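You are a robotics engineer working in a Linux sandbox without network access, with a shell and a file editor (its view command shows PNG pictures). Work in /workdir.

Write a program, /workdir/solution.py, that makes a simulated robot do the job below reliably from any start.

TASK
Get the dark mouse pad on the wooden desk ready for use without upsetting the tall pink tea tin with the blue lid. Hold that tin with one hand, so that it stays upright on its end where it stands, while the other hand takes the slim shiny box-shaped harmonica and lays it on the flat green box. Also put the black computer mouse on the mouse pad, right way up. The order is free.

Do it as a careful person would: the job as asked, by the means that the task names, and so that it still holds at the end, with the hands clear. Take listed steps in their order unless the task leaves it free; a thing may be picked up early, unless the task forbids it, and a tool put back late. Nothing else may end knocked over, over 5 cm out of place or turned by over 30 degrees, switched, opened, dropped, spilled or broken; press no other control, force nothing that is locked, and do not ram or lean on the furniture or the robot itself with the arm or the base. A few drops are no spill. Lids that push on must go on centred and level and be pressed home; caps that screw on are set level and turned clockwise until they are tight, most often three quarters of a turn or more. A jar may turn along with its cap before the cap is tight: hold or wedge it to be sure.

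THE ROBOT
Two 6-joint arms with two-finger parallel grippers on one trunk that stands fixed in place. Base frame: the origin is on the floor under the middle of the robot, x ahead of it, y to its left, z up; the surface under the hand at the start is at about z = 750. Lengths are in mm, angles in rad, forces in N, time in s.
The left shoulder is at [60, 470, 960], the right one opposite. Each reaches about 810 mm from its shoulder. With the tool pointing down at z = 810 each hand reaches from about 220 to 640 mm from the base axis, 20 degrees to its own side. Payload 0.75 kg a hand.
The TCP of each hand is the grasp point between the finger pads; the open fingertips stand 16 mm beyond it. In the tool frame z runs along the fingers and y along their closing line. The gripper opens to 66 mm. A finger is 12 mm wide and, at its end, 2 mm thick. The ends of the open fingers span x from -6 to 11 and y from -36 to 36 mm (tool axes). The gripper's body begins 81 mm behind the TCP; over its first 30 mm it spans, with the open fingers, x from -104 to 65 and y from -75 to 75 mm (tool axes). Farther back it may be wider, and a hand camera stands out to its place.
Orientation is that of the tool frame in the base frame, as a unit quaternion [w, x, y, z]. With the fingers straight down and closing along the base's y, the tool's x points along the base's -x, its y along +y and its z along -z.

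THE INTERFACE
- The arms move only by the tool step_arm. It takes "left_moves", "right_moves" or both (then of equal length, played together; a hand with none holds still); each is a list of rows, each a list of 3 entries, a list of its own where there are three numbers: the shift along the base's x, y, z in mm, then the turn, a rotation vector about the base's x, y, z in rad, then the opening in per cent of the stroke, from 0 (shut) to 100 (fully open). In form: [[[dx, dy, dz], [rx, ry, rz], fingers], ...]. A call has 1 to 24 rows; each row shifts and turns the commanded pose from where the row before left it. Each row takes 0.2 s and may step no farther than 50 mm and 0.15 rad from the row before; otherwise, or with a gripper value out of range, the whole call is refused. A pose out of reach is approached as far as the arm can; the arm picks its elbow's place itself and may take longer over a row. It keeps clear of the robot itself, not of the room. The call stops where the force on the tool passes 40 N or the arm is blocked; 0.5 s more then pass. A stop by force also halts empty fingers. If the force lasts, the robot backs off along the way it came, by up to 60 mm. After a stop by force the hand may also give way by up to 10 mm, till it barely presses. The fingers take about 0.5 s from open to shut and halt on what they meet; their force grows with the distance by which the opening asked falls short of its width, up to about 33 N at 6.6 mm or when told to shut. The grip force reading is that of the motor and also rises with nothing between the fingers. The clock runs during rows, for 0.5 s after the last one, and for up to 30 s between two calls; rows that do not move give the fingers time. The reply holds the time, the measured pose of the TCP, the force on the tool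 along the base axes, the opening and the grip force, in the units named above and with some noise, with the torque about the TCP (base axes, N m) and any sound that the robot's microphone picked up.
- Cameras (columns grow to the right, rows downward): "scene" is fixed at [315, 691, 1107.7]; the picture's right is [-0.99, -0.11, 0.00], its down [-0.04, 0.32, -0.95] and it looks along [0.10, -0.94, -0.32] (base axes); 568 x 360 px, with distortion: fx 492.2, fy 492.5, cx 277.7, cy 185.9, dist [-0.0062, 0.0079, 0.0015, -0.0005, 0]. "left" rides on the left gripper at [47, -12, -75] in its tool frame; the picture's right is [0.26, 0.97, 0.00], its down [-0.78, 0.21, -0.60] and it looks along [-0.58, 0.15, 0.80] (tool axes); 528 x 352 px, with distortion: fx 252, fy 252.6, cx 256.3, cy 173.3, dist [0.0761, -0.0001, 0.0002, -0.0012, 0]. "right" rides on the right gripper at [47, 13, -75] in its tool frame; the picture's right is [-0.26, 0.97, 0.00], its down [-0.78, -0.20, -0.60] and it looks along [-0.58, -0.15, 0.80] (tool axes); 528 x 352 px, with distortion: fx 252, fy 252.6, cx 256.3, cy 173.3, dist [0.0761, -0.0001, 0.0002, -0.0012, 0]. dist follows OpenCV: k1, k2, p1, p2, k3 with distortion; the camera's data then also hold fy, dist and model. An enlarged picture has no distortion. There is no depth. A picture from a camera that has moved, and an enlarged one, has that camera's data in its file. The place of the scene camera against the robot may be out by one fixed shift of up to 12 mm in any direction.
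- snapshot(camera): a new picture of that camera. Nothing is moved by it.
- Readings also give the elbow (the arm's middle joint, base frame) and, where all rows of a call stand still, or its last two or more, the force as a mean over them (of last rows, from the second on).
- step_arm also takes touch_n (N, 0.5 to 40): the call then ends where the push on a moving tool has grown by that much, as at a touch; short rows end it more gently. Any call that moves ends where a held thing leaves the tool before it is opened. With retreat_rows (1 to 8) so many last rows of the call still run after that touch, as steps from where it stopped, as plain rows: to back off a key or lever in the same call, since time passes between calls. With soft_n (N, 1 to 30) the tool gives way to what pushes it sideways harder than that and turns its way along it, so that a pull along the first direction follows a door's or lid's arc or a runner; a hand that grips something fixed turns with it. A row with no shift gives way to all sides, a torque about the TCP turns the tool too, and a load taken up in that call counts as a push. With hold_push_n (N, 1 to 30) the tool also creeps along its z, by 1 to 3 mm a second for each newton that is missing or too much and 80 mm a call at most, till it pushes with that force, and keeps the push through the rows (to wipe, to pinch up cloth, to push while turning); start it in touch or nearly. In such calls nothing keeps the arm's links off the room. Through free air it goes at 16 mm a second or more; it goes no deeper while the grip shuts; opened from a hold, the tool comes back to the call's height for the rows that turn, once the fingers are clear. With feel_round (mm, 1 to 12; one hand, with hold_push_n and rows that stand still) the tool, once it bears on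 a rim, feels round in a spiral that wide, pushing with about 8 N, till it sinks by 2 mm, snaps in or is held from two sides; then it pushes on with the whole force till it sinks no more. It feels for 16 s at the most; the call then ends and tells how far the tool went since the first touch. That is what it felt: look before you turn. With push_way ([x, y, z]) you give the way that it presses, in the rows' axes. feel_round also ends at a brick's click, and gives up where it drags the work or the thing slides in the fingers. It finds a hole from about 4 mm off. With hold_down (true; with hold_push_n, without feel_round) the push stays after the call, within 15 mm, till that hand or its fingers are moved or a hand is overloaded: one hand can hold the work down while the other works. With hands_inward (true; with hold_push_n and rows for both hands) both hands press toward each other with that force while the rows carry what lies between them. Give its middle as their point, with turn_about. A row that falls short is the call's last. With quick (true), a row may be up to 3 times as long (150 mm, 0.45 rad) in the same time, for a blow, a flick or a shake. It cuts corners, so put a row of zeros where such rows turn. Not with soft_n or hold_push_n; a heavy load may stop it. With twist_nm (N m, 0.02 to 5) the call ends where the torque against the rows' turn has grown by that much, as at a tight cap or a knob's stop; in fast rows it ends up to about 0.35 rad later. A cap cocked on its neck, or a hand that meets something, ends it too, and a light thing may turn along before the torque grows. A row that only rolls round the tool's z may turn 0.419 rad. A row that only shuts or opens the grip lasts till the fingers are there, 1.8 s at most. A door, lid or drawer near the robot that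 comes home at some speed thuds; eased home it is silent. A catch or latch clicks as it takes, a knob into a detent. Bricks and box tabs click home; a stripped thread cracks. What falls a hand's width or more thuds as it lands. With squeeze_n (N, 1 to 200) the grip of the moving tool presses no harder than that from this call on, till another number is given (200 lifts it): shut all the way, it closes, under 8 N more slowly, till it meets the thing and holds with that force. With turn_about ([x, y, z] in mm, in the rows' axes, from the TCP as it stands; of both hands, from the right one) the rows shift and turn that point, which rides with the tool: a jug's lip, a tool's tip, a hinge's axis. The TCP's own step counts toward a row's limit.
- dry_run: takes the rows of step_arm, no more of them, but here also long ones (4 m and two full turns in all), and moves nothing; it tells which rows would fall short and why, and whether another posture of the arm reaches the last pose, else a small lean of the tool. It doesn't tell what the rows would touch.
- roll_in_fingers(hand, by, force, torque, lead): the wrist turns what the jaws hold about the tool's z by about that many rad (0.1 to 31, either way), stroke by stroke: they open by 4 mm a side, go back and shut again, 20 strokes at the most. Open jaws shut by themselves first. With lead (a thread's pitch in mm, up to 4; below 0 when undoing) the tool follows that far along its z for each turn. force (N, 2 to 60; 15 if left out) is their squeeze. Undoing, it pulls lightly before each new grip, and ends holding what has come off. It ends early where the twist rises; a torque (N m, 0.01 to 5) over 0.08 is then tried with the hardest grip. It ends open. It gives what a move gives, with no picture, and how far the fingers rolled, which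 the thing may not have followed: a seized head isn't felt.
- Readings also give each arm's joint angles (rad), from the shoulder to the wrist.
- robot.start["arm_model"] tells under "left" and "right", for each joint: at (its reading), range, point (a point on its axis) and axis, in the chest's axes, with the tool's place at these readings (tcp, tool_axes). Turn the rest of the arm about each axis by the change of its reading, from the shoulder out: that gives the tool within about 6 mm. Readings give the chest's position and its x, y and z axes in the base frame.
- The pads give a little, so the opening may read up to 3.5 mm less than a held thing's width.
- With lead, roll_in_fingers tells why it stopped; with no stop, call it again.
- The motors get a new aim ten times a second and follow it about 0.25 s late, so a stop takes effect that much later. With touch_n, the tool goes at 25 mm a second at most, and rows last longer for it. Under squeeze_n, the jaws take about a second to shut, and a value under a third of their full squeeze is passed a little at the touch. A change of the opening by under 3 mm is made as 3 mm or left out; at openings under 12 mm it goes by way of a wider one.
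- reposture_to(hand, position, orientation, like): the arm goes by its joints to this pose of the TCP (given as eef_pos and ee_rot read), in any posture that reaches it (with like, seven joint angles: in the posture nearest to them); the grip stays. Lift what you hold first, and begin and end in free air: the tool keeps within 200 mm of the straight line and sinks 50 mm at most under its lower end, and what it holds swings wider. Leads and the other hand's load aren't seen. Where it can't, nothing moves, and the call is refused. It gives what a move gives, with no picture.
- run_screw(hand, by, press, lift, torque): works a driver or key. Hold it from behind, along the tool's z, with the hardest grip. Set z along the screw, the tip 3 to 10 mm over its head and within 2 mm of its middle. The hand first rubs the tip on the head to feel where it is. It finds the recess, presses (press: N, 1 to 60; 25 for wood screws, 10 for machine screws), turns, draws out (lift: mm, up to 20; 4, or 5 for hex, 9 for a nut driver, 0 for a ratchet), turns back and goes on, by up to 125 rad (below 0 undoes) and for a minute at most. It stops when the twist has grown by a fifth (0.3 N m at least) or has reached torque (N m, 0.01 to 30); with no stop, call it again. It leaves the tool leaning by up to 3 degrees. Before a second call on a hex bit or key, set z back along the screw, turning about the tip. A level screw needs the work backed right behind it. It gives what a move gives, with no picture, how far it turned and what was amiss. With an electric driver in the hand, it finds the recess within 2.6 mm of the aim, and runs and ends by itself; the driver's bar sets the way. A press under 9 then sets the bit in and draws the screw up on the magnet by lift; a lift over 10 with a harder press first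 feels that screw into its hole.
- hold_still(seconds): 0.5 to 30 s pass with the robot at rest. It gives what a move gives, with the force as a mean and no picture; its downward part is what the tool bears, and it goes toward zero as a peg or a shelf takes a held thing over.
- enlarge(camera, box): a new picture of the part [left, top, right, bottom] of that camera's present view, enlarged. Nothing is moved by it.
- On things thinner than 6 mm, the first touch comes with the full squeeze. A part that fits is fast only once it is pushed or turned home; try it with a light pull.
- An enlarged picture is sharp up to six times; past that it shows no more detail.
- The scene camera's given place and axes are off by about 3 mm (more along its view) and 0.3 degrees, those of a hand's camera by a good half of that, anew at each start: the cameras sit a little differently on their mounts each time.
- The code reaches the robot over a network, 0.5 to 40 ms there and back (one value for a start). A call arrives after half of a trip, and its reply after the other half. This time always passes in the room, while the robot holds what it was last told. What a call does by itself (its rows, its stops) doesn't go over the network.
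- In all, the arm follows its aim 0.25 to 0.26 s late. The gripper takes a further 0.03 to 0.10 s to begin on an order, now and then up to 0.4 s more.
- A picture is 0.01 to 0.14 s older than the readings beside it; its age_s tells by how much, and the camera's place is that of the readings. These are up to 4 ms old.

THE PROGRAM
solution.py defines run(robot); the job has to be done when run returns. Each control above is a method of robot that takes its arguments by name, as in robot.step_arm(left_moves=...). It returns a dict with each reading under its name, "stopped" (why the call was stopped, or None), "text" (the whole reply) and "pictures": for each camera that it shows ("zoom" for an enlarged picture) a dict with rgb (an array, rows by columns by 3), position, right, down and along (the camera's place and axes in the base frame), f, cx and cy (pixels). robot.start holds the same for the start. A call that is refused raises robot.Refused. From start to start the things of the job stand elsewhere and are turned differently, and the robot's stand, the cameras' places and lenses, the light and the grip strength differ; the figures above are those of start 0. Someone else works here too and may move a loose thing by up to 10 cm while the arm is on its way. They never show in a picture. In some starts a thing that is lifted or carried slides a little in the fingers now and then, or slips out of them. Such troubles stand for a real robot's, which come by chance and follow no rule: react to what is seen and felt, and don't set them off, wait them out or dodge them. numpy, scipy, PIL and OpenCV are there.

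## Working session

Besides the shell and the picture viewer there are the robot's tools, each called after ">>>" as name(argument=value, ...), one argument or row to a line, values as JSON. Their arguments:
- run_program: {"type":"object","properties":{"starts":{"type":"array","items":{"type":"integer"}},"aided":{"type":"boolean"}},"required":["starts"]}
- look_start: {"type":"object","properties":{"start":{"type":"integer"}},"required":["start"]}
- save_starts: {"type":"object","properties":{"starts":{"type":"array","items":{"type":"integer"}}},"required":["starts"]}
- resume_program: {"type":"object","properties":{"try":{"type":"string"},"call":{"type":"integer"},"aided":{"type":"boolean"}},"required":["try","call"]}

Start 0 reads:
t: 0.0
left_eef_pos: [390.1, 149.3, 970.3]
left_ee_rot: [-0.006, -0.002, 1.0, 0.008]
left_wrist_force: [-0.3, 0.1, -0.5]
left_wrist_torque: [-0.06, -0.02, -0.01]
left_grip_width: 66.0
left_finger_force: 0.1
left_joint angles: [0.771, 0.384, 0.0, 1.34, -0.002, 1.436, 0.775]
left_elbow: [179.9, 352.9, 1215.9]
right_eef_pos: [322.7, -144.8, 1050.5]
right_ee_rot: [-0.004, 0.0, 1.0, -0.004]
right_wrist_force: [0.6, 0.9, 0.4]
right_wrist_torque: [0.0, -0.02, 0.02]
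right_grip_width: 66.0
right_finger_force: 0.0
right_joint angles: [0.892, 0.209, 0.0, 1.332, 0.0, 1.614, 0.89]
right_elbow: [136.0, -376.1, 1241.0]
chest position: [-0.0, 0.2, 959.8]
chest axes: [[1.0, -0.0002, 0.0], [0.0002, 1.0, 0.0], [0.0, 0.0, 1.0]]
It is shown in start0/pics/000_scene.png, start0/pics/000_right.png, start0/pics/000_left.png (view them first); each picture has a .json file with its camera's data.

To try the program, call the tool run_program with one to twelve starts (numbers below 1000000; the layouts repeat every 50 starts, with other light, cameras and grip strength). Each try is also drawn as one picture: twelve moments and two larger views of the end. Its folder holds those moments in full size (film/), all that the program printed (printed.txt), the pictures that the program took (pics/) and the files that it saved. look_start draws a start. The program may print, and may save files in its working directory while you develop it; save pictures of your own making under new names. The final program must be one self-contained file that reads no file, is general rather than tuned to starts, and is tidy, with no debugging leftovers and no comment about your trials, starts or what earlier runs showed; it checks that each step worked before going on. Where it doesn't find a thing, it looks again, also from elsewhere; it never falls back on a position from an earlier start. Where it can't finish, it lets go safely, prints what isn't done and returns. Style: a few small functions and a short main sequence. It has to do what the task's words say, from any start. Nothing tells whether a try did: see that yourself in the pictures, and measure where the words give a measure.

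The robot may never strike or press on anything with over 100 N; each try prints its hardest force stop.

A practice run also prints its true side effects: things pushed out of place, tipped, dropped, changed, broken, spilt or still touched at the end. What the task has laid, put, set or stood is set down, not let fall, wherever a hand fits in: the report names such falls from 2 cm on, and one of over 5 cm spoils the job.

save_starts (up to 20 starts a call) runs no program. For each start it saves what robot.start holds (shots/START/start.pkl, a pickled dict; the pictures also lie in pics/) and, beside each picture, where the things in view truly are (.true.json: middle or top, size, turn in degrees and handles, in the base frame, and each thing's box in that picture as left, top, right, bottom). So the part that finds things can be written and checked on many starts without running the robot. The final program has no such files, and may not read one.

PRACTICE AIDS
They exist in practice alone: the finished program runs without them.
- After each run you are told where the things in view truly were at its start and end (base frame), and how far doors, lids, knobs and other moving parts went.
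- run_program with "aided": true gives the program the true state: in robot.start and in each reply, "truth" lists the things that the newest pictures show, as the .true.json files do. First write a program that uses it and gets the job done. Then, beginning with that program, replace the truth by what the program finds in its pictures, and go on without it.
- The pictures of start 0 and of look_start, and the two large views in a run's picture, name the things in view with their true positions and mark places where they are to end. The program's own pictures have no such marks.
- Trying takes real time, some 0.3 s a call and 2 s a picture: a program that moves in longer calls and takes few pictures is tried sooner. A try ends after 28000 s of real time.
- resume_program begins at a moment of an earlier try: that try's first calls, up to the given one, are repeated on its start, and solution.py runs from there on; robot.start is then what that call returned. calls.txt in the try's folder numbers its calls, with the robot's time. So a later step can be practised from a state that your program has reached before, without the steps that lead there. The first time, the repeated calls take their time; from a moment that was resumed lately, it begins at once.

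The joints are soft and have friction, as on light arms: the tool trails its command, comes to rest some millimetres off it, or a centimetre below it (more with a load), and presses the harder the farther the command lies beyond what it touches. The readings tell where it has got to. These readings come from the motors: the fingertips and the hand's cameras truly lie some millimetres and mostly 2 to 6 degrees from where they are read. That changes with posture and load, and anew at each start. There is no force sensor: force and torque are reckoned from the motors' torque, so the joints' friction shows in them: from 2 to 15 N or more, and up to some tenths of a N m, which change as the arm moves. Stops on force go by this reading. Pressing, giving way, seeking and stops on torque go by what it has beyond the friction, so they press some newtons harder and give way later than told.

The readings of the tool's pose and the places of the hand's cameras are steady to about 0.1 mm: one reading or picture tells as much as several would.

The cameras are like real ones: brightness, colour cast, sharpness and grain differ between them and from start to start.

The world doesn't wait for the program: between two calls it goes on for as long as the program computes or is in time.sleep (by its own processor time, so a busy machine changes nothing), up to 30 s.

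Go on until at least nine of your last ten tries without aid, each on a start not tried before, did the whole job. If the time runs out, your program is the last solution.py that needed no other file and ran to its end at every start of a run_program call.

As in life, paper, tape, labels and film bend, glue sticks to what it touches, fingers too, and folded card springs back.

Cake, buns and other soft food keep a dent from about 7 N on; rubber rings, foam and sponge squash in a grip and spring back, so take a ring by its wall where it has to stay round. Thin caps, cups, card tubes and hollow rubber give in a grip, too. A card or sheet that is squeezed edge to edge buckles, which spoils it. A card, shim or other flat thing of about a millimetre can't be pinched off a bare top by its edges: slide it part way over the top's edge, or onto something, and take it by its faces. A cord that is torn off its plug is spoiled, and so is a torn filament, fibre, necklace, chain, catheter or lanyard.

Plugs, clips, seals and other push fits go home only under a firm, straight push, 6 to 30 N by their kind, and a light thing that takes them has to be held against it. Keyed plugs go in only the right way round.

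```bash
cd /workdir; ls -laR . | head -50; cat start0/pics/*.json; nproc; python3 -V
```

```text
.:
total 16
drwxr-xr-x  4 agent agent 4096 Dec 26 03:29 .
drwxr-xr-x 22 root  root  4096 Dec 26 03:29 ..
drwxr-xr-x  2 agent agent 4096 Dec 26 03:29 pics
drwxr-xr-x  3 agent agent 4096 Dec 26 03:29 start0

./pics:
total 8
drwxr-xr-x 2 agent agent 4096 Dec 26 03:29 .
drwxr-xr-x 4 agent agent 4096 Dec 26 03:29 ..

./start0:
total 12
drwxr-xr-x 3 agent agent 4096 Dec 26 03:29 .
drwxr-xr-x 4 agent agent 4096 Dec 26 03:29 ..
drwxr-xr-x 2 agent agent 4096 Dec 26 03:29 pics

./start0/pics:
total 768
drwxr-xr-x 2 agent agent   4096 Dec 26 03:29 .
drwxr-xr-x 3 agent agent   4096 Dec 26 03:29 ..
-rw-r--r-- 1 agent agent    273 Jan  1  1970 000_left.json
-rw-r--r-- 1 agent agent 277539 Jan  1  1970 000_left.png
-rw-r--r-- 1 agent agent    278 Jan  1  1970 000_right.json
-rw-r--r-- 1 agent agent 218224 Jan  1  1970 000_right.png
-rw-r--r-- 1 agent agent    275 Jan  1  1970 000_scene.json
-rw-r--r-- 1 agent agent 265766 Jan  1  1970 000_scene.png
{"position": [343.5, 135.9, 1046.1], "right": [-0.2594, 0.9655, 0.0193], "down": [0.7827, 0.1985, 0.59], "along": [0.5658, 0.1681, -0.8072], "f": 252.0, "cx": 256.3, "cy": 173.3, "fy": 252.6, "dist": [0.0761, -0.0001, 0.0002, -0.0012, 0], "model": "radial", "age_s": 0.048}{"position": [276.3, -131.4, 1125.5], "right": [0.2556, 0.9668, -0.0091], "down": [0.7803, -0.2006, 0.5923], "along": [0.5708, -0.1585, -0.8056], "f": 252.0, "cx": 256.3, "cy": 173.3, "fy": 252.6, "dist": [0.0761, -0.0001, 0.0002, -0.0012, 0], "model": "radial", "age_s": 0.021}{"position": [315.0, 691.0, 1107.7], "right": [-0.9939, -0.1102, 0.0], "down": [-0.0355, 0.3201, -0.9467], "along": [0.1043, -0.941, -0.3221], "f": 492.2, "cx": 277.7, "cy": 185.9, "fy": 492.5, "dist": [-0.0062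, 0.0079, 0.0015, -0.0005, 0], "model": "radial", "age_s": 0.078}2
Python 3.13.15
```

View /workdir/start0/pics/000_scene.png

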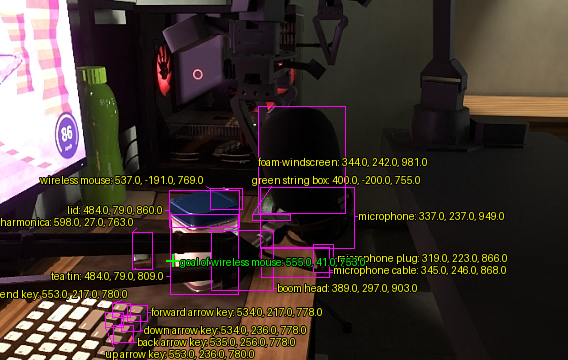

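View /workdir/start0/pics/000_left.png

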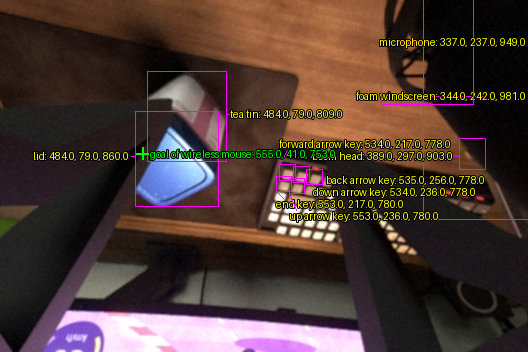

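View /workdir/start0/pics/000_right.png

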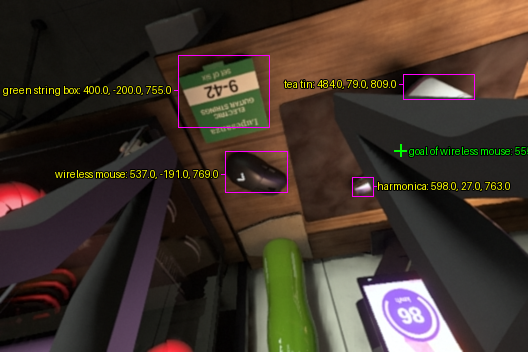

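>>> save_starts(
  starts=[0,1,2,3,4,5,6,7,8,9,10,11,12,13,14,15,16,17,18,19],
)

```text
shots/0: start.pkl, pics/000_scene.true.json, pics/000_right.true.json, pics/000_left.true.json
shots/1: start.pkl, pics/000_scene.true.json, pics/000_right.true.json, pics/000_left.true.json
start 2: the simulator could not run this start; take another
shots/3: start.pkl, pics/000_scene.true.json, pics/000_right.true.json, pics/000_left.true.json
shots/4: start.pkl, pics/000_scene.true.json, pics/000_right.true.json, pics/000_left.true.json
shots/5: start.pkl, pics/000_scene.true.json, pics/000_right.true.json, pics/000_left.true.json
shots/6: start.pkl, pics/000_scene.true.json, pics/000_right.true.json, pics/000_left.true.json
shots/7: start.pkl, pics/000_scene.true.json, pics/000_right.true.json, pics/000_left.true.json
start 8: the simulator could not run this start; take another
start 9: the simulator could not run this start; take another
shots/10: start.pkl, pics/000_scene.true.json, pics/000_right.true.json, pics/000_left.true.json
shots/11: start.pkl, pics/000_scene.true.json, pics/000_right.true.json, pics/000_left.true.json
shots/12: start.pkl, pics/000_scene.true.json, pics/000_right.true.json, pics/000_left.true.json
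shots/13: start.pkl, pics/000_scene.true.json, pics/000_right.true.json, pics/000_left.true.json
shots/14: start.pkl, pics/000_scene.true.json, pics/000_right.true.json, pics/000_left.true.json
shots/15: start.pkl, pics/000_scene.true.json, pics/000_right.true.json, pics/000_left.true.json
shots/16: start.pkl, pics/000_scene.true.json, pics/000_right.true.json, pics/000_left.true.json
shots/17: start.pkl, pics/000_scene.true.json, pics/000_right.true.json, pics/000_left.true.json
shots/18: start.pkl, pics/000_scene.true.json, pics/000_right.true.json, pics/000_left.true.json
shots/19: start.pkl, pics/000_scene.true.json, pics/000_right.true.json, pics/000_left.true.json
```

```bash
cd /workdir; ls -R shots/0; for f in shots/0/pics/*.true.json; do echo $f; cat $f; echo; done; python3 -c "
import pickle
d=pickle.load(open('shots/0/start.pkl','rb'))
for k,v in d.items():
    if k!='pictures': print(k,':',v)
for k,v in d['pictures'].items():
    print(k,{a:(b if a!='rgb' else b.shape) for a,b in v.items()})
"
```

```text
shots/0:
pics
start.pkl

shots/0/pics:
000_left.json
000_left.png
000_left.true.json
000_right.json
000_right.png
000_right.true.json
000_scene.json
000_scene.png
000_scene.true.json
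shots/0/pics/000_left.true.json
{"time_s": 0.0, "things": [{"name": "tea tin", "centre": [484.0, 79.0, 809.0], "size": [74.0, 74.0, 113.0], "yaw": 43.0, "tilt": 0, "foot_top_z": [753.0, 866.0], "box": [147, 71, 226, 161]}, {"name": "harmonica", "centre": [598.0, 27.0, 763.0], "size": [102.0, 28.0, 21.0], "yaw": -70.0, "tilt": 0, "foot_top_z": [753.0, 774.0]}, {"name": "green string box", "centre": [400.0, -200.0, 755.0], "size": [105.0, 105.0, 11.0], "yaw": -90.0, "tilt": 0, "foot_top_z": [750.0, 761.0]}, {"name": "wireless mouse", "centre": [537.0, -191.0, 769.0], "size": [63.0, 117.0, 38.0], "yaw": -45.0, "tilt": 0, "foot_top_z": [750.0, 788.0]}, {"name": "mouse pad", "top": [555.0, 41.0, 753.0], "size": [288.0, 230.0], "yaw": -90.0}, {"name": "foam windscreen", "centre": [344.0, 242.0, 981.0], "size": [76.0, 76.0, 89.0], "yaw": 136.0, "tilt": 15, "foot_top_z": [927.0, 1036.0], "box": [423, -21, 545, 219]}, {"name": "microphone", "centre": [337.0, 237.0, 949.0], "moves": "turns", "axis": [-0.72, 0.69, 0.0], "pivot": [367.0, 269.0, 910.0], "now": -0.0, "shut_open": [-25.0, 25.0], "box": [381, -15, 473, 104]}, {"name": "microphone plug", "centre": [319.0, 223.0, 866.0], "size": [21.0, 22.0, 38.0], "yaw": -90.0, "tilt": 0, "foot_top_z": [847.0, 885.0]}, {"name": "microphone cable", "centre": [345.0, 246.0, 868.0], "corners": [[377.0, 267.0, 889.0], [376.0, 278.0, 898.0], [314.0, 223.0, 846.0], [314.0, 219.0, 850.0]], "top_z": 898.0}, {"name": "lid", "centre": [484.0, 79.0, 860.0], "size": [82.0, 82.0, 18.0], "yaw": 43.0, "tilt": 0, "foot_top_z": [851.0, 869.0], "box": [135, 111, 218, 206]}, {"name": "boom head", "centre": [389.0, 297.0, 903.0], "moves": "turns", "axis": [-0.72, 0.69, 0.0], "pivot": [402.0, 310.0, 917.0], "now": -0.0, "shut_open": [-45.0, 12.0], "box": [459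, 138, 485, 169]}, {"name": "forward arrow key", "centre": [534.0, 217.0, 778.0], "handles": [[533.0, 217.0, 784.0]], "moves": "slides", "axis": [0.1, 0.0, -1.0], "now": -0.0, "shut_open": [0.0, 4.0], "box": [279, 164, 295, 180]}, {"name": "down arrow key", "centre": [534.0, 236.0, 778.0], "handles": [[533.0, 237.0, 784.0]], "moves": "slides", "axis": [0.1, 0.0, -1.0], "now": -0.0, "shut_open": [0.0, 4.0], "box": [293, 166, 309, 182]}, {"name": "end key", "centre": [553.0, 217.0, 780.0], "handles": [[552.0, 217.0, 785.0]], "moves": "slides", "axis": [0.1, 0.0, -1.0], "now": -0.0, "shut_open": [0.0, 4.0], "box": [276, 176, 291, 191]}, {"name": "back arrow key", "centre": [535.0, 256.0, 778.0], "handles": [[534.0, 256.0, 784.0]], "moves": "slides", "axis": [0.1, 0.0, -1.0], "now": -0.0, "shut_open": [0.0, 4.0], "box": [306, 169, 322, 184]}, {"name": "up arrow key", "centre": [553.0, 236.0, 780.0], "handles": [[552.0, 236.0, 785.0]], "moves": "slides", "axis": [0.1, 0.0, -1.0], "now": -0.0, "shut_open": [0.0, 4.0], "box": [289, 178, 304, 193]}]}
shots/0/pics/000_right.true.json
{"time_s": 0.0, "things": [{"name": "tea tin", "centre": [484.0, 79.0, 809.0], "size": [74.0, 74.0, 113.0], "yaw": 43.0, "tilt": 0, "foot_top_z": [753.0, 866.0], "box": [403, 74, 474, 99]}, {"name": "harmonica", "centre": [598.0, 27.0, 763.0], "size": [102.0, 28.0, 21.0], "yaw": -70.0, "tilt": 0, "foot_top_z": [753.0, 774.0], "box": [352, 177, 373, 196]}, {"name": "green string box", "centre": [400.0, -200.0, 755.0], "size": [105.0, 105.0, 11.0], "yaw": -90.0, "tilt": 0, "foot_top_z": [750.0, 761.0], "box": [178, 55, 269, 127]}, {"name": "wireless mouse", "centre": [537.0, -191.0, 769.0], "size": [63.0, 117.0, 38.0], "yaw": -45.0, "tilt": 0, "foot_top_z": [750.0, 788.0], "box": [225, 151, 287, 192]},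 {"name": "mouse pad", "top": [555.0, 41.0, 753.0], "size": [288.0, 230.0], "yaw": -90.0}, {"name": "foam windscreen", "centre": [344.0, 242.0, 981.0], "size": [76.0, 76.0, 89.0], "yaw": 136.0, "tilt": 15, "foot_top_z": [927.0, 1036.0]}, {"name": "microphone", "centre": [337.0, 237.0, 949.0], "moves": "turns", "axis": [-0.72, 0.69, 0.0], "pivot": [367.0, 269.0, 910.0], "now": -0.0, "shut_open": [-25.0, 25.0]}, {"name": "microphone plug", "centre": [319.0, 223.0, 866.0], "size": [21.0, 22.0, 38.0], "yaw": -90.0, "tilt": 0, "foot_top_z": [847.0, 885.0]}, {"name": "microphone cable", "centre": [345.0, 246.0, 868.0], "corners": [[377.0, 267.0, 889.0], [376.0, 278.0, 898.0], [314.0, 223.0, 846.0], [314.0, 219.0, 850.0]], "top_z": 898.0}, {"name": "lid", "centre": [484.0, 79.0, 860.0], "size": [82.0, 82.0, 18.0], "yaw": 43.0, "tilt": 0, "foot_top_z": [851.0, 869.0]}, {"name": "boom head", "centre": [389.0, 297.0, 903.0], "moves": "turns", "axis": [-0.72, 0.69, 0.0], "pivot": [402.0, 310.0, 917.0], "now": -0.0, "shut_open": [-45.0, 12.0]}, {"name": "forward arrow key", "centre": [534.0, 217.0, 778.0], "handles": [[533.0, 217.0, 784.0]], "moves": "slides", "axis": [0.1, 0.0, -1.0], "now": -0.0, "shut_open": [0.0, 4.0]}, {"name": "down arrow key", "centre": [534.0, 236.0, 778.0], "handles": [[533.0, 237.0, 784.0]], "moves": "slides", "axis": [0.1, 0.0, -1.0], "now": -0.0, "shut_open": [0.0, 4.0]}, {"name": "end key", "centre": [553.0, 217.0, 780.0], "handles": [[552.0, 217.0, 785.0]], "moves": "slides", "axis": [0.1, 0.0, -1.0], "now": -0.0, "shut_open": [0.0, 4.0]}, {"name": "back arrow key", "centre": [535.0, 256.0, 778.0], "handles": [[534.0, 256.0, 784.0]], "moves": "slides", "axis": [0.1, 0.0, -1.0], "now": -0.0, "shut_open": [0.0, 4.0]}, {"name": "up arrow key", "centre": [553.0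, 236.0, 780.0], "handles": [[552.0, 236.0, 785.0]], "moves": "slides", "axis": [0.1, 0.0, -1.0], "now": -0.0, "shut_open": [0.0, 4.0]}]}
shots/0/pics/000_scene.true.json
{"time_s": 0.0, "things": [{"name": "tea tin", "centre": [484.0, 79.0, 809.0], "size": [74.0, 74.0, 113.0], "yaw": 43.0, "tilt": 0, "foot_top_z": [753.0, 866.0], "box": [170, 214, 238, 294]}, {"name": "harmonica", "centre": [598.0, 27.0, 763.0], "size": [102.0, 28.0, 21.0], "yaw": -70.0, "tilt": 0, "foot_top_z": [753.0, 774.0], "box": [132, 232, 152, 269]}, {"name": "green string box", "centre": [400.0, -200.0, 755.0], "size": [105.0, 105.0, 11.0], "yaw": -90.0, "tilt": 0, "foot_top_z": [750.0, 761.0], "box": [252, 214, 290, 220]}, {"name": "wireless mouse", "centre": [537.0, -191.0, 769.0], "size": [63.0, 117.0, 38.0], "yaw": -45.0, "tilt": 0, "foot_top_z": [750.0, 788.0], "box": [210, 188, 242, 209]}, {"name": "mouse pad", "top": [555.0, 41.0, 753.0], "size": [288.0, 230.0], "yaw": -90.0}, {"name": "foam windscreen", "centre": [344.0, 242.0, 981.0], "size": [76.0, 76.0, 89.0], "yaw": 136.0, "tilt": 15, "foot_top_z": [927.0, 1036.0], "box": [258, 106, 345, 213]}, {"name": "microphone", "centre": [337.0, 237.0, 949.0], "moves": "turns", "axis": [-0.72, 0.69, 0.0], "pivot": [367.0, 269.0, 910.0], "now": -0.0, "shut_open": [-25.0, 25.0], "box": [260, 187, 354, 248]}, {"name": "microphone plug", "centre": [319.0, 223.0, 866.0], "size": [21.0, 22.0, 38.0], "yaw": -90.0, "tilt": 0, "foot_top_z": [847.0, 885.0], "box": [313, 244, 333, 272]}, {"name": "microphone cable", "centre": [345.0, 246.0, 868.0], "corners": [[377.0, 267.0, 889.0], [376.0, 278.0, 898.0], [314.0, 223.0, 846.0], [314.0, 219.0, 850.0]], "top_z": 898.0, "box": [261, 247, 329, 277]}, {"name": "lid", "centre": [484.0, 79.0, 860.0], "size": [82.0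, 82.0, 18.0], "yaw": 43.0, "tilt": 0, "foot_top_z": [851.0, 869.0], "box": [169, 190, 239, 227]}, {"name": "boom head", "centre": [389.0, 297.0, 903.0], "moves": "turns", "axis": [-0.72, 0.69, 0.0], "pivot": [402.0, 310.0, 917.0], "now": -0.0, "shut_open": [-45.0, 12.0], "box": [211, 230, 273, 290]}, {"name": "forward arrow key", "centre": [534.0, 217.0, 778.0], "handles": [[533.0, 217.0, 784.0]], "moves": "slides", "axis": [0.1, 0.0, -1.0], "now": -0.0, "shut_open": [0.0, 4.0], "box": [127, 305, 147, 321]}, {"name": "down arrow key", "centre": [534.0, 236.0, 778.0], "handles": [[533.0, 237.0, 784.0]], "moves": "slides", "axis": [0.1, 0.0, -1.0], "now": -0.0, "shut_open": [0.0, 4.0], "box": [121, 315, 140, 331]}, {"name": "end key", "centre": [553.0, 217.0, 780.0], "handles": [[552.0, 217.0, 785.0]], "moves": "slides", "axis": [0.1, 0.0, -1.0], "now": -0.0, "shut_open": [0.0, 4.0], "box": [112, 303, 130, 317]}, {"name": "back arrow key", "centre": [535.0, 256.0, 778.0], "handles": [[534.0, 256.0, 784.0]], "moves": "slides", "axis": [0.1, 0.0, -1.0], "now": -0.0, "shut_open": [0.0, 4.0], "box": [113, 325, 133, 342]}, {"name": "up arrow key", "centre": [553.0, 236.0, 780.0], "handles": [[552.0, 236.0, 785.0]], "moves": "slides", "axis": [0.1, 0.0, -1.0], "now": -0.0, "shut_open": [0.0, 4.0], "box": [105, 312, 123, 327]}]}
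stopped : None
text : t: 0.0
left_eef_pos: [390.1, 149.3, 970.3]
left_ee_rot: [-0.006, -0.002, 1.0, 0.008]
left_wrist_force: [-0.3, 0.1, -0.5]
left_wrist_torque: [-0.06, -0.02, -0.01]
left_grip_width: 66.0
left_finger_force: 0.1
left_joint angles: [0.771, 0.384, 0.0, 1.34, -0.002, 1.436, 0.775]
left_elbow: [179.9, 352.9, 1215.9]
right_eef_pos: [322.7, -144.8, 1050.5]
right_ee_rot: [-0.004, 0.0, 1.0, -0.004]
right_wrist_force: [0.6, 0.9, 0.4]
right_wrist_torque: [0.0, -0.02, 0.02]
right_grip_width: 66.0
right_finger_force: 0.0
right_joint angles: [0.892, 0.209, 0.0, 1.332, 0.0, 1.614, 0.89]
right_elbow: [136.0, -376.1, 1241.0]
chest position: [-0.0, 0.2, 959.8]
chest axes: [[1.0, -0.0002, 0.0], [0.0002, 1.0, 0.0], [0.0, 0.0, 1.0]]
t : 0.0
left_eef_pos : [390.1, 149.3, 970.3]
left_ee_rot : [-0.006, -0.002, 1.0, 0.008]
left_wrist_force : [-0.3, 0.1, -0.5]
left_wrist_torque : [-0.06, -0.02, -0.01]
left_grip_width : 66.0
left_finger_force : 0.1
left_joint angles : [0.771, 0.384, 0.0, 1.34, -0.002, 1.436, 0.775]
left_elbow : [179.9, 352.9, 1215.9]
right_eef_pos : [322.7, -144.8, 1050.5]
right_ee_rot : [-0.004, 0.0, 1.0, -0.004]
right_wrist_force : [0.6, 0.9, 0.4]
right_wrist_torque : [0.0, -0.02, 0.02]
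right_grip_width : 66.0
right_finger_force : 0.0
right_joint angles : [0.892, 0.209, 0.0, 1.332, 0.0, 1.614, 0.89]
right_elbow : [136.0, -376.1, 1241.0]
chest position : [-0.0, 0.2, 959.8]
chest axes : [[1.0, -0.0002, 0.0], [0.0002, 1.0, 0.0], [0.0, 0.0, 1.0]]
arm_model : {'left': {'at': [0.77144, 0.38345, 0.0, 1.34094, -0.00157, 1.4371, 0.77475], 'range': [[-3.05433, 3.05433], [-1.81514, 1.22173], [0.0, 0.0], [0.03491, 3.10669], [-3.05433, 3.05433], [-1.8326, 2.19911], [-3.05433, 3.05433]], 'point': [[60.0, 470.0, -48.0], [60.0, 470.0, 0.0], [60.0, 470.0, 0.0], [180.0, 353.3, 255.9], [321.7, 215.5, 225.4], [392.6, 146.6, 210.1], [391.2, 148.1, 105.3]], 'axis': [[0.0, 0.0, -1.0], [0.6972, 0.7169, 0.0], [0.0, 0.0, 0.0], [0.6972, 0.7169, 0.0], [-0.7084, 0.689, 0.1529], [0.6974, 0.7167, 0.0016], [0.0131, -0.0149, 0.9998]], 'slides': [False, False, False, False, False, False, False], 'tcp': [390.0, 149.5, 10.4], 'tool_axes': [[-0.9999, -0.0039, 0.0123], [-0.0037, 0.9999, 0.015], [-0.0123, 0.0149, -0.9998]]}, 'right': {'at': [0.89099, 0.20944, 0.0, 1.33081, 0.00035, 1.61356, 0.88959], 'range': [[-3.05433, 3.05433], [-1.81514, 1.22173], [0.0, 0.0], [0.03491, 3.10669], [-3.05433, 3.05433], [-1.8326, 2.19911], [-3.05433, 3.05433]], 'point': [[60.0, -470.0, -48.1], [60.0, -470.0, 0.0], [60.0, -470.0, 0.0], [135.8, -376.2, 281.1], [261.5, -220.7, 287.2], [324.3, -143.0, 290.2], [323.5, -144.0, 185.5]], 'axis': [[0.0, 0.0, 1.0], [-0.7777, 0.6286, 0.0], [0.0, 0.0, 0.0], [-0.7777, 0.6286, 0.0], [0.6283, 0.7774, 0.0305], [-0.7777, 0.6286, 0.0004], [-0.008, -0.0093, -0.9999]], 'slides': [False, False, False, False, False, False, False], 'tcp': [322.8, -144.8, 90.5], 'tool_axes': [[-1.0, -0.0007, 0.0072], [-0.0008, 1.0, -0.0093], [-0.0072, -0.0093, -0.9999]]}}
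scene {'position': array([ 315. ,  691. , 1107.7]), 'right': array([-0.9939, -0.1102,  0.    ]), 'down': array([-0.0355,  0.3201, -0.9467]), 'along': array([ 0.1043, -0.941 , -0.3221]), 'f': 492.2, 'cx': 277.7, 'cy': 185.9, 'fy': 492.5, 'dist': array([-0.0062,  0.0079,  0.0015, -0.0005,  0.    ]), 'model': 'radial', 'age_s': 0.078, 'rgb': (360, 568, 3)}
right {'position': array([ 276.3, -131.4, 1125.5]), 'right': array([ 0.2556,  0.9668, -0.0091]), 'down': array([ 0.7803, -0.2006,  0.5923]), 'along': array([ 0.5708, -0.1585, -0.8056]), 'f': 252.0, 'cx': 256.3, 'cy': 173.3, 'fy': 252.6, 'dist': array([ 0.0761, -0.0001,  0.0002, -0.0012,  0.    ]), 'model': 'radial', 'age_s': 0.021, 'rgb': (352, 528, 3)}
left {'position': array([ 343.5,  135.9, 1046.1]), 'right': array([-0.2594,  0.9655,  0.0193]), 'down': array([0.7827, 0.1985, 0.59  ]), 'along': array([ 0.5658,  0.1681, -0.8072]), 'f': 252.0, 'cx': 256.3, 'cy': 173.3, 'fy': 252.6, 'dist': array([ 0.0761, -0.0001,  0.0002, -0.0012,  0.    ]), 'model': 'radial', 'age_s': 0.048, 'rgb': (352, 528, 3)}
```

>>> save_starts(
  starts=[20,21,22,23,24,25,26,27,28,29,30,31,32,33,34,35,36,37,38,39],
)

```text
shots/20: start.pkl, pics/000_scene.true.json, pics/000_right.true.json, pics/000_left.true.json
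shots/21: start.pkl, pics/000_scene.true.json, pics/000_right.true.json, pics/000_left.true.json
shots/22: start.pkl, pics/000_scene.true.json, pics/000_right.true.json, pics/000_left.true.json
shots/23: start.pkl, pics/000_scene.true.json, pics/000_right.true.json, pics/000_left.true.json
start 24: the simulator could not run this start; take another
start 25: the simulator could not run this start; take another
shots/26: start.pkl, pics/000_scene.true.json, pics/000_right.true.json, pics/000_left.true.json
shots/27: start.pkl, pics/000_scene.true.json, pics/000_right.true.json, pics/000_left.true.json
shots/28: start.pkl, pics/000_scene.true.json, pics/000_right.true.json, pics/000_left.true.json
shots/29: start.pkl, pics/000_scene.true.json, pics/000_right.true.json, pics/000_left.true.json
shots/30: start.pkl, pics/000_scene.true.json, pics/000_right.true.json, pics/000_left.true.json
shots/31: start.pkl, pics/000_scene.true.json, pics/000_right.true.json, pics/000_left.true.json
shots/32: start.pkl, pics/000_scene.true.json, pics/000_right.true.json, pics/000_left.true.json
shots/33: start.pkl, pics/000_scene.true.json, pics/000_right.true.json, pics/000_left.true.json
shots/34: start.pkl, pics/000_scene.true.json, pics/000_right.true.json, pics/000_left.true.json
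shots/35: start.pkl, pics/000_scene.true.json, pics/000_right.true.json, pics/000_left.true.json
shots/36: start.pkl, pics/000_scene.true.json, pics/000_right.true.json, pics/000_left.true.json
shots/37: start.pkl, pics/000_scene.true.json, pics/000_right.true.json, pics/000_left.true.json
shots/38: start.pkl, pics/000_scene.true.json, pics/000_right.true.json, pics/000_left.true.json
shots/39: start.pkl, pics/000_scene.true.json, pics/000_right.true.json, pics/000_left.true.json
```

```bash
cd /workdir; mkdir -p dev; cat > dev/summ.py <<'E'
import pickle,json,glob,os
import numpy as np
for s in sorted(int(x) for x in os.listdir('shots')):
    d=pickle.load(open(f'shots/{s}/start.pkl','rb'))
    T={}
    for c in ['scene','left','right']:
        for t in json.load(open(f'shots/{s}/pics/000_{c}.true.json'))['things']:
            T[t['name']]=t
    def f(n):
        t=T.get(n)
        if not t: return 'none'
        c=t.get('centre',t.get('top'))
        return '%4d %4d %3d y%4d'%(*c,t.get('yaw',0))
    print('%2d'%s,'| tin',f('tea tin'),'| har',f('harmonica'),'| box',f('green string box'),'| mouse',f('wireless mouse'),'| pad',f('mouse pad'),'| foam',f('foam windscreen'))
print()
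for s in sorted(int(x) for x in os.listdir('shots')):
    d=pickle.load(open(f'shots/{s}/start.pkl','rb'))
    T={}
    for c in ['scene','left','right']:
        for t in json.load(open(f'shots/{s}/pics/000_{c}.true.json'))['things']:
            T[t['name']]=t
    print(s,d['left_eef_pos'],d['right_eef_pos'],d['chest position'],d['pictures']['scene']['position'],d['pictures']['scene']['along'],[T[n]['size'] for n in ['tea tin','lid','harmonica','green string box','wireless mouse','mouse pad'] if n in T], len(T))
E
python3 dev/summ.py
```

```text
 0 | tin  484   79 809 y  43 | har  598   27 763 y -70 | box  400 -200 755 y -90 | mouse  537 -191 769 y -45 | pad  555   41 753 y -90 | foam  344  242 981 y 136
 1 | tin  482  124 809 y 108 | har  448    1 763 y 143 | box  349 -170 755 y   2 | mouse  480 -158 769 y 167 | pad none | foam  294  292 981 y 136
 3 | tin  577  169 809 y 159 | har  550   21 763 y-173 | box  311 -147 755 y  89 | mouse  438 -147 769 y 177 | pad  505   91 753 y -90 | foam  294  292 981 y 136
 4 | tin  575  231 809 y  -5 | har  447   53 763 y  -7 | box  324  -90 755 y  -6 | mouse  499  -92 769 y  67 | pad  505  141 753 y -90 | foam none
 5 | tin  490  169 809 y -83 | har  431   11 763 y -79 | box  326 -186 755 y 177 | mouse  477 -148 769 y 136 | pad  505   91 753 y -90 | foam  294  292 981 y 136
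 6 | tin  622  103 809 y-175 | har  455    4 763 y  88 | box  373 -170 755 y 119 | mouse  575 -150 769 y  95 | pad  555   91 753 y -90 | foam none
 7 | tin  520  188 809 y-107 | har  544   92 763 y  -2 | box  358 -186 755 y -89 | mouse  514 -162 769 y -66 | pad  505   91 753 y -90 | foam  294  292 981 y 136
10 | tin  488  140 809 y -44 | har  471   27 763 y  52 | box  363 -161 755 y -13 | mouse  487 -150 769 y  14 | pad  505   91 753 y -90 | foam  294  292 981 y 136
11 | tin  489  169 809 y -37 | har  544   80 763 y-170 | box  317 -184 755 y-178 | mouse  556 -145 769 y   4 | pad  505   91 753 y -90 | foam  294  292 981 y 136
12 | tin  497  141 809 y -87 | har  541   46 763 y 166 | box  373 -165 755 y  83 | mouse  565 -145 769 y -55 | pad none | foam  344  292 981 y 136
13 | tin  616  179 809 y 107 | har  452    3 763 y -71 | box  397 -157 755 y-148 | mouse  602 -149 769 y 177 | pad  555   91 753 y -90 | foam none
14 | tin  539  110 809 y 178 | har  389   67 763 y -89 | box  350 -150 755 y -90 | mouse  475 -144 769 y-177 | pad  505   91 753 y -90 | foam  294  292 981 y 136
15 | tin  572  210 809 y -74 | har  459  141 763 y  23 | box  426 -111 755 y   5 | mouse  563 -118 769 y  61 | pad  555  141 753 y -90 | foam  344  342 981 y 136
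16 | tin  430   84 809 y  55 | har  505  -75 763 y-175 | box  331 -198 755 y  88 | mouse  532 -219 769 y  35 | pad  505   41 753 y -90 | foam  294  242 981 y 136
17 | tin  410  159 809 y 160 | har  513   46 763 y -55 | box  323 -151 755 y -27 | mouse  536 -143 769 y  17 | pad  505   91 753 y -90 | foam  294  292 981 y 136
18 | tin  451  249 809 y -19 | har  501  126 763 y-113 | box  350  -50 755 y -90 | mouse  516  -44 769 y -32 | pad  505  191 753 y -90 | foam  294  392 981 y 136
19 | tin  448  150 809 y-145 | har  448   14 763 y 141 | box  322 -185 755 y-179 | mouse  479 -148 769 y-172 | pad  505   91 753 y -90 | foam  294  292 981 y 136
20 | tin  561  175 809 y  63 | har  569   28 763 y 130 | box  391 -159 755 y-144 | mouse  622 -150 769 y 177 | pad  555   91 753 y -90 | foam  344  292 981 y 136
21 | tin  457  146 809 y-170 | har  529  -22 763 y -43 | box  344 -175 755 y -16 | mouse  500 -124 769 y 103 | pad  505   91 753 y -90 | foam  294  292 981 y 136
22 | tin  588  180 809 y -17 | har  481    8 763 y 111 | box  381 -159 755 y-103 | mouse  529 -176 769 y -88 | pad  555   91 753 y -90 | foam none
23 | tin  565  159 809 y  58 | har  471    3 763 y -76 | box  354 -180 755 y -78 | mouse  532 -165 769 y  94 | pad  505   91 753 y -90 | foam none
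26 | tin  541  176 809 y -19 | har  550  -18 763 y 137 | box  330 -172 755 y -67 | mouse  481 -176 769 y -67 | pad  505   91 751 y -89 | foam  294  292 981 y 136
27 | tin  424   47 809 y -27 | har  560   56 763 y  -4 | box  338 -143 755 y -83 | mouse  517 -125 769 y -77 | pad  505   91 751 y -89 | foam  294  292 981 y 136
28 | tin  562  147 809 y -37 | har  433  146 763 y-121 | box  365 -177 755 y  -7 | mouse  512 -166 769 y -52 | pad  505   91 753 y -90 | foam none
29 | tin  404   51 809 y  99 | har  547   60 763 y 124 | box  359 -161 755 y 114 | mouse  534 -177 769 y -89 | pad  505   91 751 y -89 | foam  294  292 981 y 136
30 | tin  490  191 809 y 176 | har  408   11 763 y  75 | box  368 -149 755 y-173 | mouse  538 -169 769 y 100 | pad  505   91 753 y -90 | foam  294  292 981 y 136
31 | tin  513   49 809 y   5 | har  490  -56 763 y 105 | box  418 -224 755 y   8 | mouse  595 -229 769 y-172 | pad  555   41 753 y -90 | foam  344  242 981 y 136
32 | tin  573  104 809 y -86 | har  408  146 763 y 171 | box  334 -180 755 y  -4 | mouse  507 -181 769 y  52 | pad  505   91 753 y -90 | foam  294  292 981 y 136
33 | tin  628  171 809 y-166 | har  508   48 763 y  11 | box  393 -108 755 y -81 | mouse  555 -131 769 y  74 | pad  555  141 753 y -90 | foam  346  341 981 y 140
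34 | tin  569  217 809 y-109 | har  446  116 763 y  24 | box  391 -112 755 y 145 | mouse  565 -114 769 y 172 | pad  505  141 753 y -90 | foam  294  342 981 y 136
35 | tin  496  179 809 y-140 | har  384   41 763 y -92 | box  320 -180 755 y-173 | mouse  471 -172 769 y 113 | pad  505   91 753 y -90 | foam  294  292 981 y 136
36 | tin  440  193 809 y  41 | har  444   64 763 y 154 | box  335 -110 755 y-162 | mouse  493 -140 769 y  73 | pad none | foam  294  342 981 y 136
37 | tin  551  135 809 y-146 | har  481  -39 763 y -40 | box  429 -172 755 y  97 | mouse  579 -170 769 y  86 | pad none | foam none
38 | tin  468  182 809 y  53 | har  551  -35 763 y   2 | box  380 -184 755 y  97 | mouse  531 -141 769 y 125 | pad  555   91 753 y -90 | foam  344  292 981 y 136
39 | tin  521   92 809 y-172 | har  397   -5 763 y  67 | box  375 -150 755 y  11 | mouse  528 -183 769 y -61 | pad none | foam none

0 [390.1, 149.3, 970.3] [322.7, -144.8, 1050.5] [-0.0, 0.2, 959.8] [ 315.   691.  1107.7] [ 0.1043 -0.941  -0.3221] [[74.0, 74.0, 113.0], [82.0, 82.0, 18.0], [102.0, 28.0, 21.0], [105.0, 105.0, 11.0], [63.0, 117.0, 38.0], [288.0, 230.0]] 16
1 [338.8, 104.9, 1016.1] [322.8, -147.5, 1019.8] [0.1, 0.0, 960.1] [ 331.3  739.1 1202.3] [ 0.0286 -0.9228 -0.3842] [[74.0, 74.0, 113.0], [82.0, 82.0, 18.0], [102.0, 28.0, 21.0], [105.0, 105.0, 11.0], [63.0, 117.0, 38.0]] 16
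3 [444.9, 236.2, 964.4] [384.3, -160.9, 960.8] [0.1, 0.0, 960.0] [ 103.9 2559.1 1518.4] [ 0.0935 -0.9675 -0.2349] [[74.0, 74.0, 113.0], [82.0, 82.0, 18.0], [102.0, 28.0, 21.0], [105.0, 105.0, 11.0], [63.0, 117.0, 38.0], [288.0, 230.0]] 16
4 [300.3, 743.2, 1036.8] [331.9, -119.8, 988.3] [-0.1, -0.0, 960.2] [ -93.3 -481.5 1229. ] [ 0.5268  0.7314 -0.433 ] [[74.0, 74.0, 113.0], [102.0, 28.0, 21.0], [105.0, 105.0, 11.0], [63.0, 117.0, 38.0], [288.0, 230.0]] 16
5 [333.9, 119.2, 1023.6] [324.5, -140.0, 1040.6] [-0.0, -0.0, 959.9] [  25.7 -644.4 1208. ] [ 0.3146  0.82   -0.4782] [[74.0, 74.0, 113.0], [82.0, 82.0, 18.0], [102.0, 28.0, 21.0], [105.0, 105.0, 11.0], [63.0, 117.0, 38.0], [288.0, 230.0]] 16
6 [336.9, 704.0, 1015.9] [322.3, -147.3, 1019.7] [-0.1, 0.1, 960.1] [-230.1 -373.6 1269.8] [ 0.6855  0.5536 -0.4729] [[74.0, 74.0, 113.0], [102.0, 28.0, 21.0], [105.0, 105.0, 11.0], [63.0, 117.0, 38.0], [288.0, 230.0]] 16
7 [328.1, 132.3, 1029.8] [331.5, -122.7, 988.3] [0.1, -0.0, 960.0] [ 248.7  628.  1342.1] [ 0.2269 -0.8126 -0.5369] [[74.0, 74.0, 113.0], [82.0, 82.0, 18.0], [102.0, 28.0, 21.0], [105.0, 105.0, 11.0], [63.0, 117.0, 38.0], [288.0, 230.0]] 16
10 [327.7, 136.0, 1016.8] [324.4, -142.0, 1016.6] [-0.0, 0.1, 959.9] [-117.5 -516.1 1248.8] [ 0.6335  0.6583 -0.4065] [[74.0, 74.0, 113.0], [82.0, 82.0, 18.0], [102.0, 28.0, 21.0], [105.0, 105.0, 11.0], [63.0, 117.0, 38.0], [288.0, 230.0]] 16
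11 [332.9, 122.5, 989.2] [387.3, -153.6, 967.2] [-0.2, -0.2, 960.1] [ 366.1 -256.6 1660.1] [-0.0749  0.2755 -0.9584] [[74.0, 74.0, 113.0], [82.0, 82.0, 18.0], [102.0, 28.0, 21.0], [105.0, 105.0, 11.0], [63.0, 117.0, 38.0], [288.0, 230.0]] 16
12 [324.5, 141.1, 1019.0] [385.3, -158.5, 977.8] [-0.1, 0.0, 960.0] [  53.  -640.3 1184.7] [ 0.48    0.7821 -0.3975] [[74.0, 74.0, 113.0], [82.0, 82.0, 18.0], [102.0, 28.0, 21.0], [105.0, 105.0, 11.0], [63.0, 117.0, 38.0]] 16
13 [328.8, 713.8, 1006.1] [316.6, -158.1, 986.5] [-0.1, 0.0, 960.0] [-173.  -436.8 1269.6] [ 0.6417  0.6096 -0.4654] [[74.0, 74.0, 113.0], [102.0, 28.0, 21.0], [105.0, 105.0, 11.0], [63.0, 117.0, 38.0], [288.0, 230.0]] 16
14 [319.9, 153.3, 1041.7] [270.6, -104.2, 1061.2] [-0.1, 0.1, 959.9] [ 537.2  702.8 1271.5] [-0.2175 -0.8514 -0.4774] [[74.0, 74.0, 113.0], [82.0, 82.0, 18.0], [102.0, 28.0, 21.0], [105.0, 105.0, 11.0], [63.0, 117.0, 38.0], [288.0, 230.0]] 16
15 [417.7, 261.5, 1018.5] [339.1, -100.6, 999.5] [-0.2, 0.0, 960.0] [-148.7  495.9 1193.8] [ 0.6986 -0.6272 -0.3444] [[74.0, 74.0, 113.0], [82.0, 82.0, 18.0], [102.0, 28.0, 21.0], [105.0, 105.0, 11.0], [63.0, 117.0, 38.0], [288.0, 230.0]] 16
16 [337.9, 105.9, 1039.0] [282.3, -213.7, 1008.3] [0.1, -0.1, 959.9] [ 670.3  632.8 1181.4] [-0.3876 -0.8354 -0.3897] [[74.0, 74.0, 113.0], [82.0, 82.0, 18.0], [102.0, 28.0, 21.0], [105.0, 105.0, 11.0], [63.0, 117.0, 38.0], [288.0, 230.0]] 16
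17 [364.8, 199.6, 965.9] [315.4, -163.2, 1019.4] [-0.0, 0.1, 960.0] [ 577.3  724.3 1131. ] [-0.284  -0.8989 -0.3337] [[74.0, 74.0, 113.0], [82.0, 82.0, 18.0], [102.0, 28.0, 21.0], [105.0, 105.0, 11.0], [63.0, 117.0, 38.0], [288.0, 230.0]] 16
18 [341.9, 242.0, 1051.2] [278.3, -80.6, 1018.5] [0.0, -0.0, 960.2] [ -33.8 -496.3 1211.4] [ 0.4687  0.7704 -0.4323] [[74.0, 74.0, 113.0], [82.0, 82.0, 18.0], [102.0, 28.0, 21.0], [105.0, 105.0, 11.0], [63.0, 117.0, 38.0], [288.0, 230.0]] 16
19 [375.3, 184.9, 997.6] [306.7, -177.5, 1054.0] [-0.2, -0.0, 960.1] [ 186.8  706.6 1188.6] [ 0.1572 -0.887  -0.4342] [[74.0, 74.0, 113.0], [82.0, 82.0, 18.0], [102.0, 28.0, 21.0], [105.0, 105.0, 11.0], [63.0, 117.0, 38.0], [288.0, 230.0]] 16
20 [327.3, 135.7, 1060.4] [320.6, -150.0, 1030.5] [0.1, -0.0, 960.0] [ 159.9  732.8 1092.3] [ 0.2861 -0.9185 -0.2729] [[74.0, 74.0, 113.0], [82.0, 82.0, 18.0], [102.0, 28.0, 21.0], [105.0, 105.0, 11.0], [63.0, 117.0, 38.0], [288.0, 230.0]] 16
21 [317.8, 156.3, 1066.7] [322.3, -143.0, 1002.5] [0.2, -0.0, 960.0] [ 514.2   15.1 1661.9] [-0.2393 -0.0353 -0.9703] [[74.0, 74.0, 113.0], [82.0, 82.0, 18.0], [102.0, 28.0, 21.0], [105.0, 105.0, 11.0], [63.0, 117.0, 38.0], [288.0, 230.0]] 16
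22 [331.9, 711.6, 1028.6] [318.1, -155.3, 1030.7] [-0.0, 0.1, 960.1] [-473.  -635.1 1301.3] [ 0.6928  0.6285 -0.3536] [[74.0, 74.0, 113.0], [102.0, 28.0, 21.0], [105.0, 105.0, 11.0], [63.0, 117.0, 38.0], [288.0, 230.0]] 16
23 [335.2, 706.7, 1009.1] [319.1, -152.9, 1050.3] [-0.0, -0.1, 960.0] [-114.7 -533.9 1201.8] [ 0.6192  0.6649 -0.4178] [[74.0, 74.0, 113.0], [102.0, 28.0, 21.0], [105.0, 105.0, 11.0], [63.0, 117.0, 38.0], [288.0, 230.0]] 16
26 [333.8, 113.8, 1000.5] [330.7, -125.8, 1044.2] [-0.1, -0.0, 960.0] [ 518.5  256.3 1617.1] [-0.1808 -0.3495 -0.9193] [[74.0, 74.0, 113.0], [82.0, 82.0, 18.0], [102.0, 28.0, 21.0], [105.0, 105.0, 11.0], [63.0, 117.0, 38.0], [328.0, 270.0, 3.0]] 15
27 [401.2, 118.3, 961.4] [318.9, -153.0, 1039.0] [-0.1, 0.2, 959.9] [-129.  -485.6 1219.5] [ 0.6291  0.6392 -0.4423] [[74.0, 74.0, 113.0], [82.0, 82.0, 18.0], [102.0, 28.0, 21.0], [105.0, 105.0, 11.0], [63.0, 117.0, 38.0], [328.0, 270.0, 3.0]] 15
28 [321.8, 720.6, 1000.9] [376.7, -178.8, 985.7] [0.0, 0.1, 959.9] [-206.3 -477.1 1219.9] [ 0.6312  0.6559 -0.4139] [[74.0, 74.0, 113.0], [102.0, 28.0, 21.0], [105.0, 105.0, 11.0], [63.0, 117.0, 38.0], [288.0, 230.0]] 16
29 [342.5, 89.1, 986.7] [318.4, -154.5, 1067.9] [-0.0, 0.1, 959.9] [ 209.6 1101.8 1106.8] [ 0.1236 -0.9724 -0.1977] [[74.0, 74.0, 113.0], [82.0, 82.0, 18.0], [102.0, 28.0, 21.0], [105.0, 105.0, 11.0], [63.0, 117.0, 38.0], [328.0, 270.0, 3.0]] 15
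30 [324.1, 141.7, 1020.6] [321.7, -145.0, 1001.2] [-0.0, -0.0, 959.9] [ 607.2  101.1 1661.4] [-0.2809 -0.2196 -0.9343] [[74.0, 74.0, 113.0], [82.0, 82.0, 18.0], [102.0, 28.0, 21.0], [105.0, 105.0, 11.0], [63.0, 117.0, 38.0], [288.0, 230.0]] 16
31 [338.8, 105.3, 990.8] [329.9, -256.9, 1019.9] [0.0, 0.1, 960.0] [ 405.1  693.4 1156.5] [ 0.0136 -0.9309 -0.365 ] [[74.0, 74.0, 113.0], [82.0, 82.0, 18.0], [102.0, 28.0, 21.0], [105.0, 105.0, 11.0], [63.0, 117.0, 38.0], [288.0, 230.0]] 16
32 [330.4, 126.3, 1039.8] [334.0, -116.6, 1031.0] [-0.0, 0.2, 960.0] [ 153.5  728.4 1133. ] [ 0.2419 -0.9139 -0.3261] [[74.0, 74.0, 113.0], [102.0, 28.0, 21.0], [105.0, 105.0, 11.0], [63.0, 117.0, 38.0], [288.0, 230.0]] 16
33 [367.4, 199.2, 995.0] [323.4, -144.7, 1064.8] [-0.1, 0.2, 960.0] [ 685.5  757.  1101.7] [-0.283  -0.924  -0.2572] [[74.0, 74.0, 113.0], [82.0, 82.0, 18.0], [102.0, 28.0, 21.0], [105.0, 105.0, 11.0], [63.0, 117.0, 38.0], [288.0, 230.0]] 16
34 [325.7, 139.7, 1063.9] [341.9, -90.2, 987.2] [0.0, -0.0, 959.9] [ 426.9  776.2 1201.8] [-0.0235 -0.9314 -0.3632] [[74.0, 74.0, 113.0], [102.0, 28.0, 21.0], [105.0, 105.0, 11.0], [63.0, 117.0, 38.0], [288.0, 230.0]] 16
35 [316.2, 160.6, 1069.3] [321.6, -147.5, 1020.5] [-0.2, 0.0, 960.1] [ 470.   735.9 1121.4] [-0.1867 -0.9259 -0.3284] [[74.0, 74.0, 113.0], [82.0, 82.0, 18.0], [102.0, 28.0, 21.0], [105.0, 105.0, 11.0], [63.0, 117.0, 38.0], [288.0, 230.0]] 16
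36 [390.6, 213.6, 1024.2] [336.9, -103.7, 988.4] [-0.0, -0.0, 960.1] [ 617.4 1084.6 1276.2] [-0.2096 -0.9125 -0.3512] [[74.0, 74.0, 113.0], [82.0, 82.0, 18.0], [102.0, 28.0, 21.0], [105.0, 105.0, 11.0], [63.0, 117.0, 38.0]] 16
37 [418.8, 765.4, 1010.5] [271.3, -103.6, 1077.3] [-0.1, -0.1, 959.9] [  37.7 1486.5 1344.7] [ 0.2854 -0.9198 -0.2694] [[74.0, 74.0, 113.0], [102.0, 28.0, 21.0], [105.0, 105.0, 11.0], [63.0, 117.0, 38.0]] 16
38 [326.2, 138.9, 994.3] [304.3, -180.2, 963.8] [0.0, 0.0, 960.0] [ 504.   714.  1177.2] [-0.1459 -0.9255 -0.3494] [[74.0, 74.0, 113.0], [82.0, 82.0, 18.0], [102.0, 28.0, 21.0], [105.0, 105.0, 11.0], [63.0, 117.0, 38.0], [288.0, 230.0]] 16
39 [422.7, 763.4, 1013.0] [328.2, -128.4, 1017.0] [-0.1, -0.1, 960.1] [ 616.7 1178.6 1321.9] [-0.184  -0.9252 -0.3319] [[74.0, 74.0, 113.0], [102.0, 28.0, 21.0], [105.0, 105.0, 11.0], [63.0, 117.0, 38.0]] 16
```

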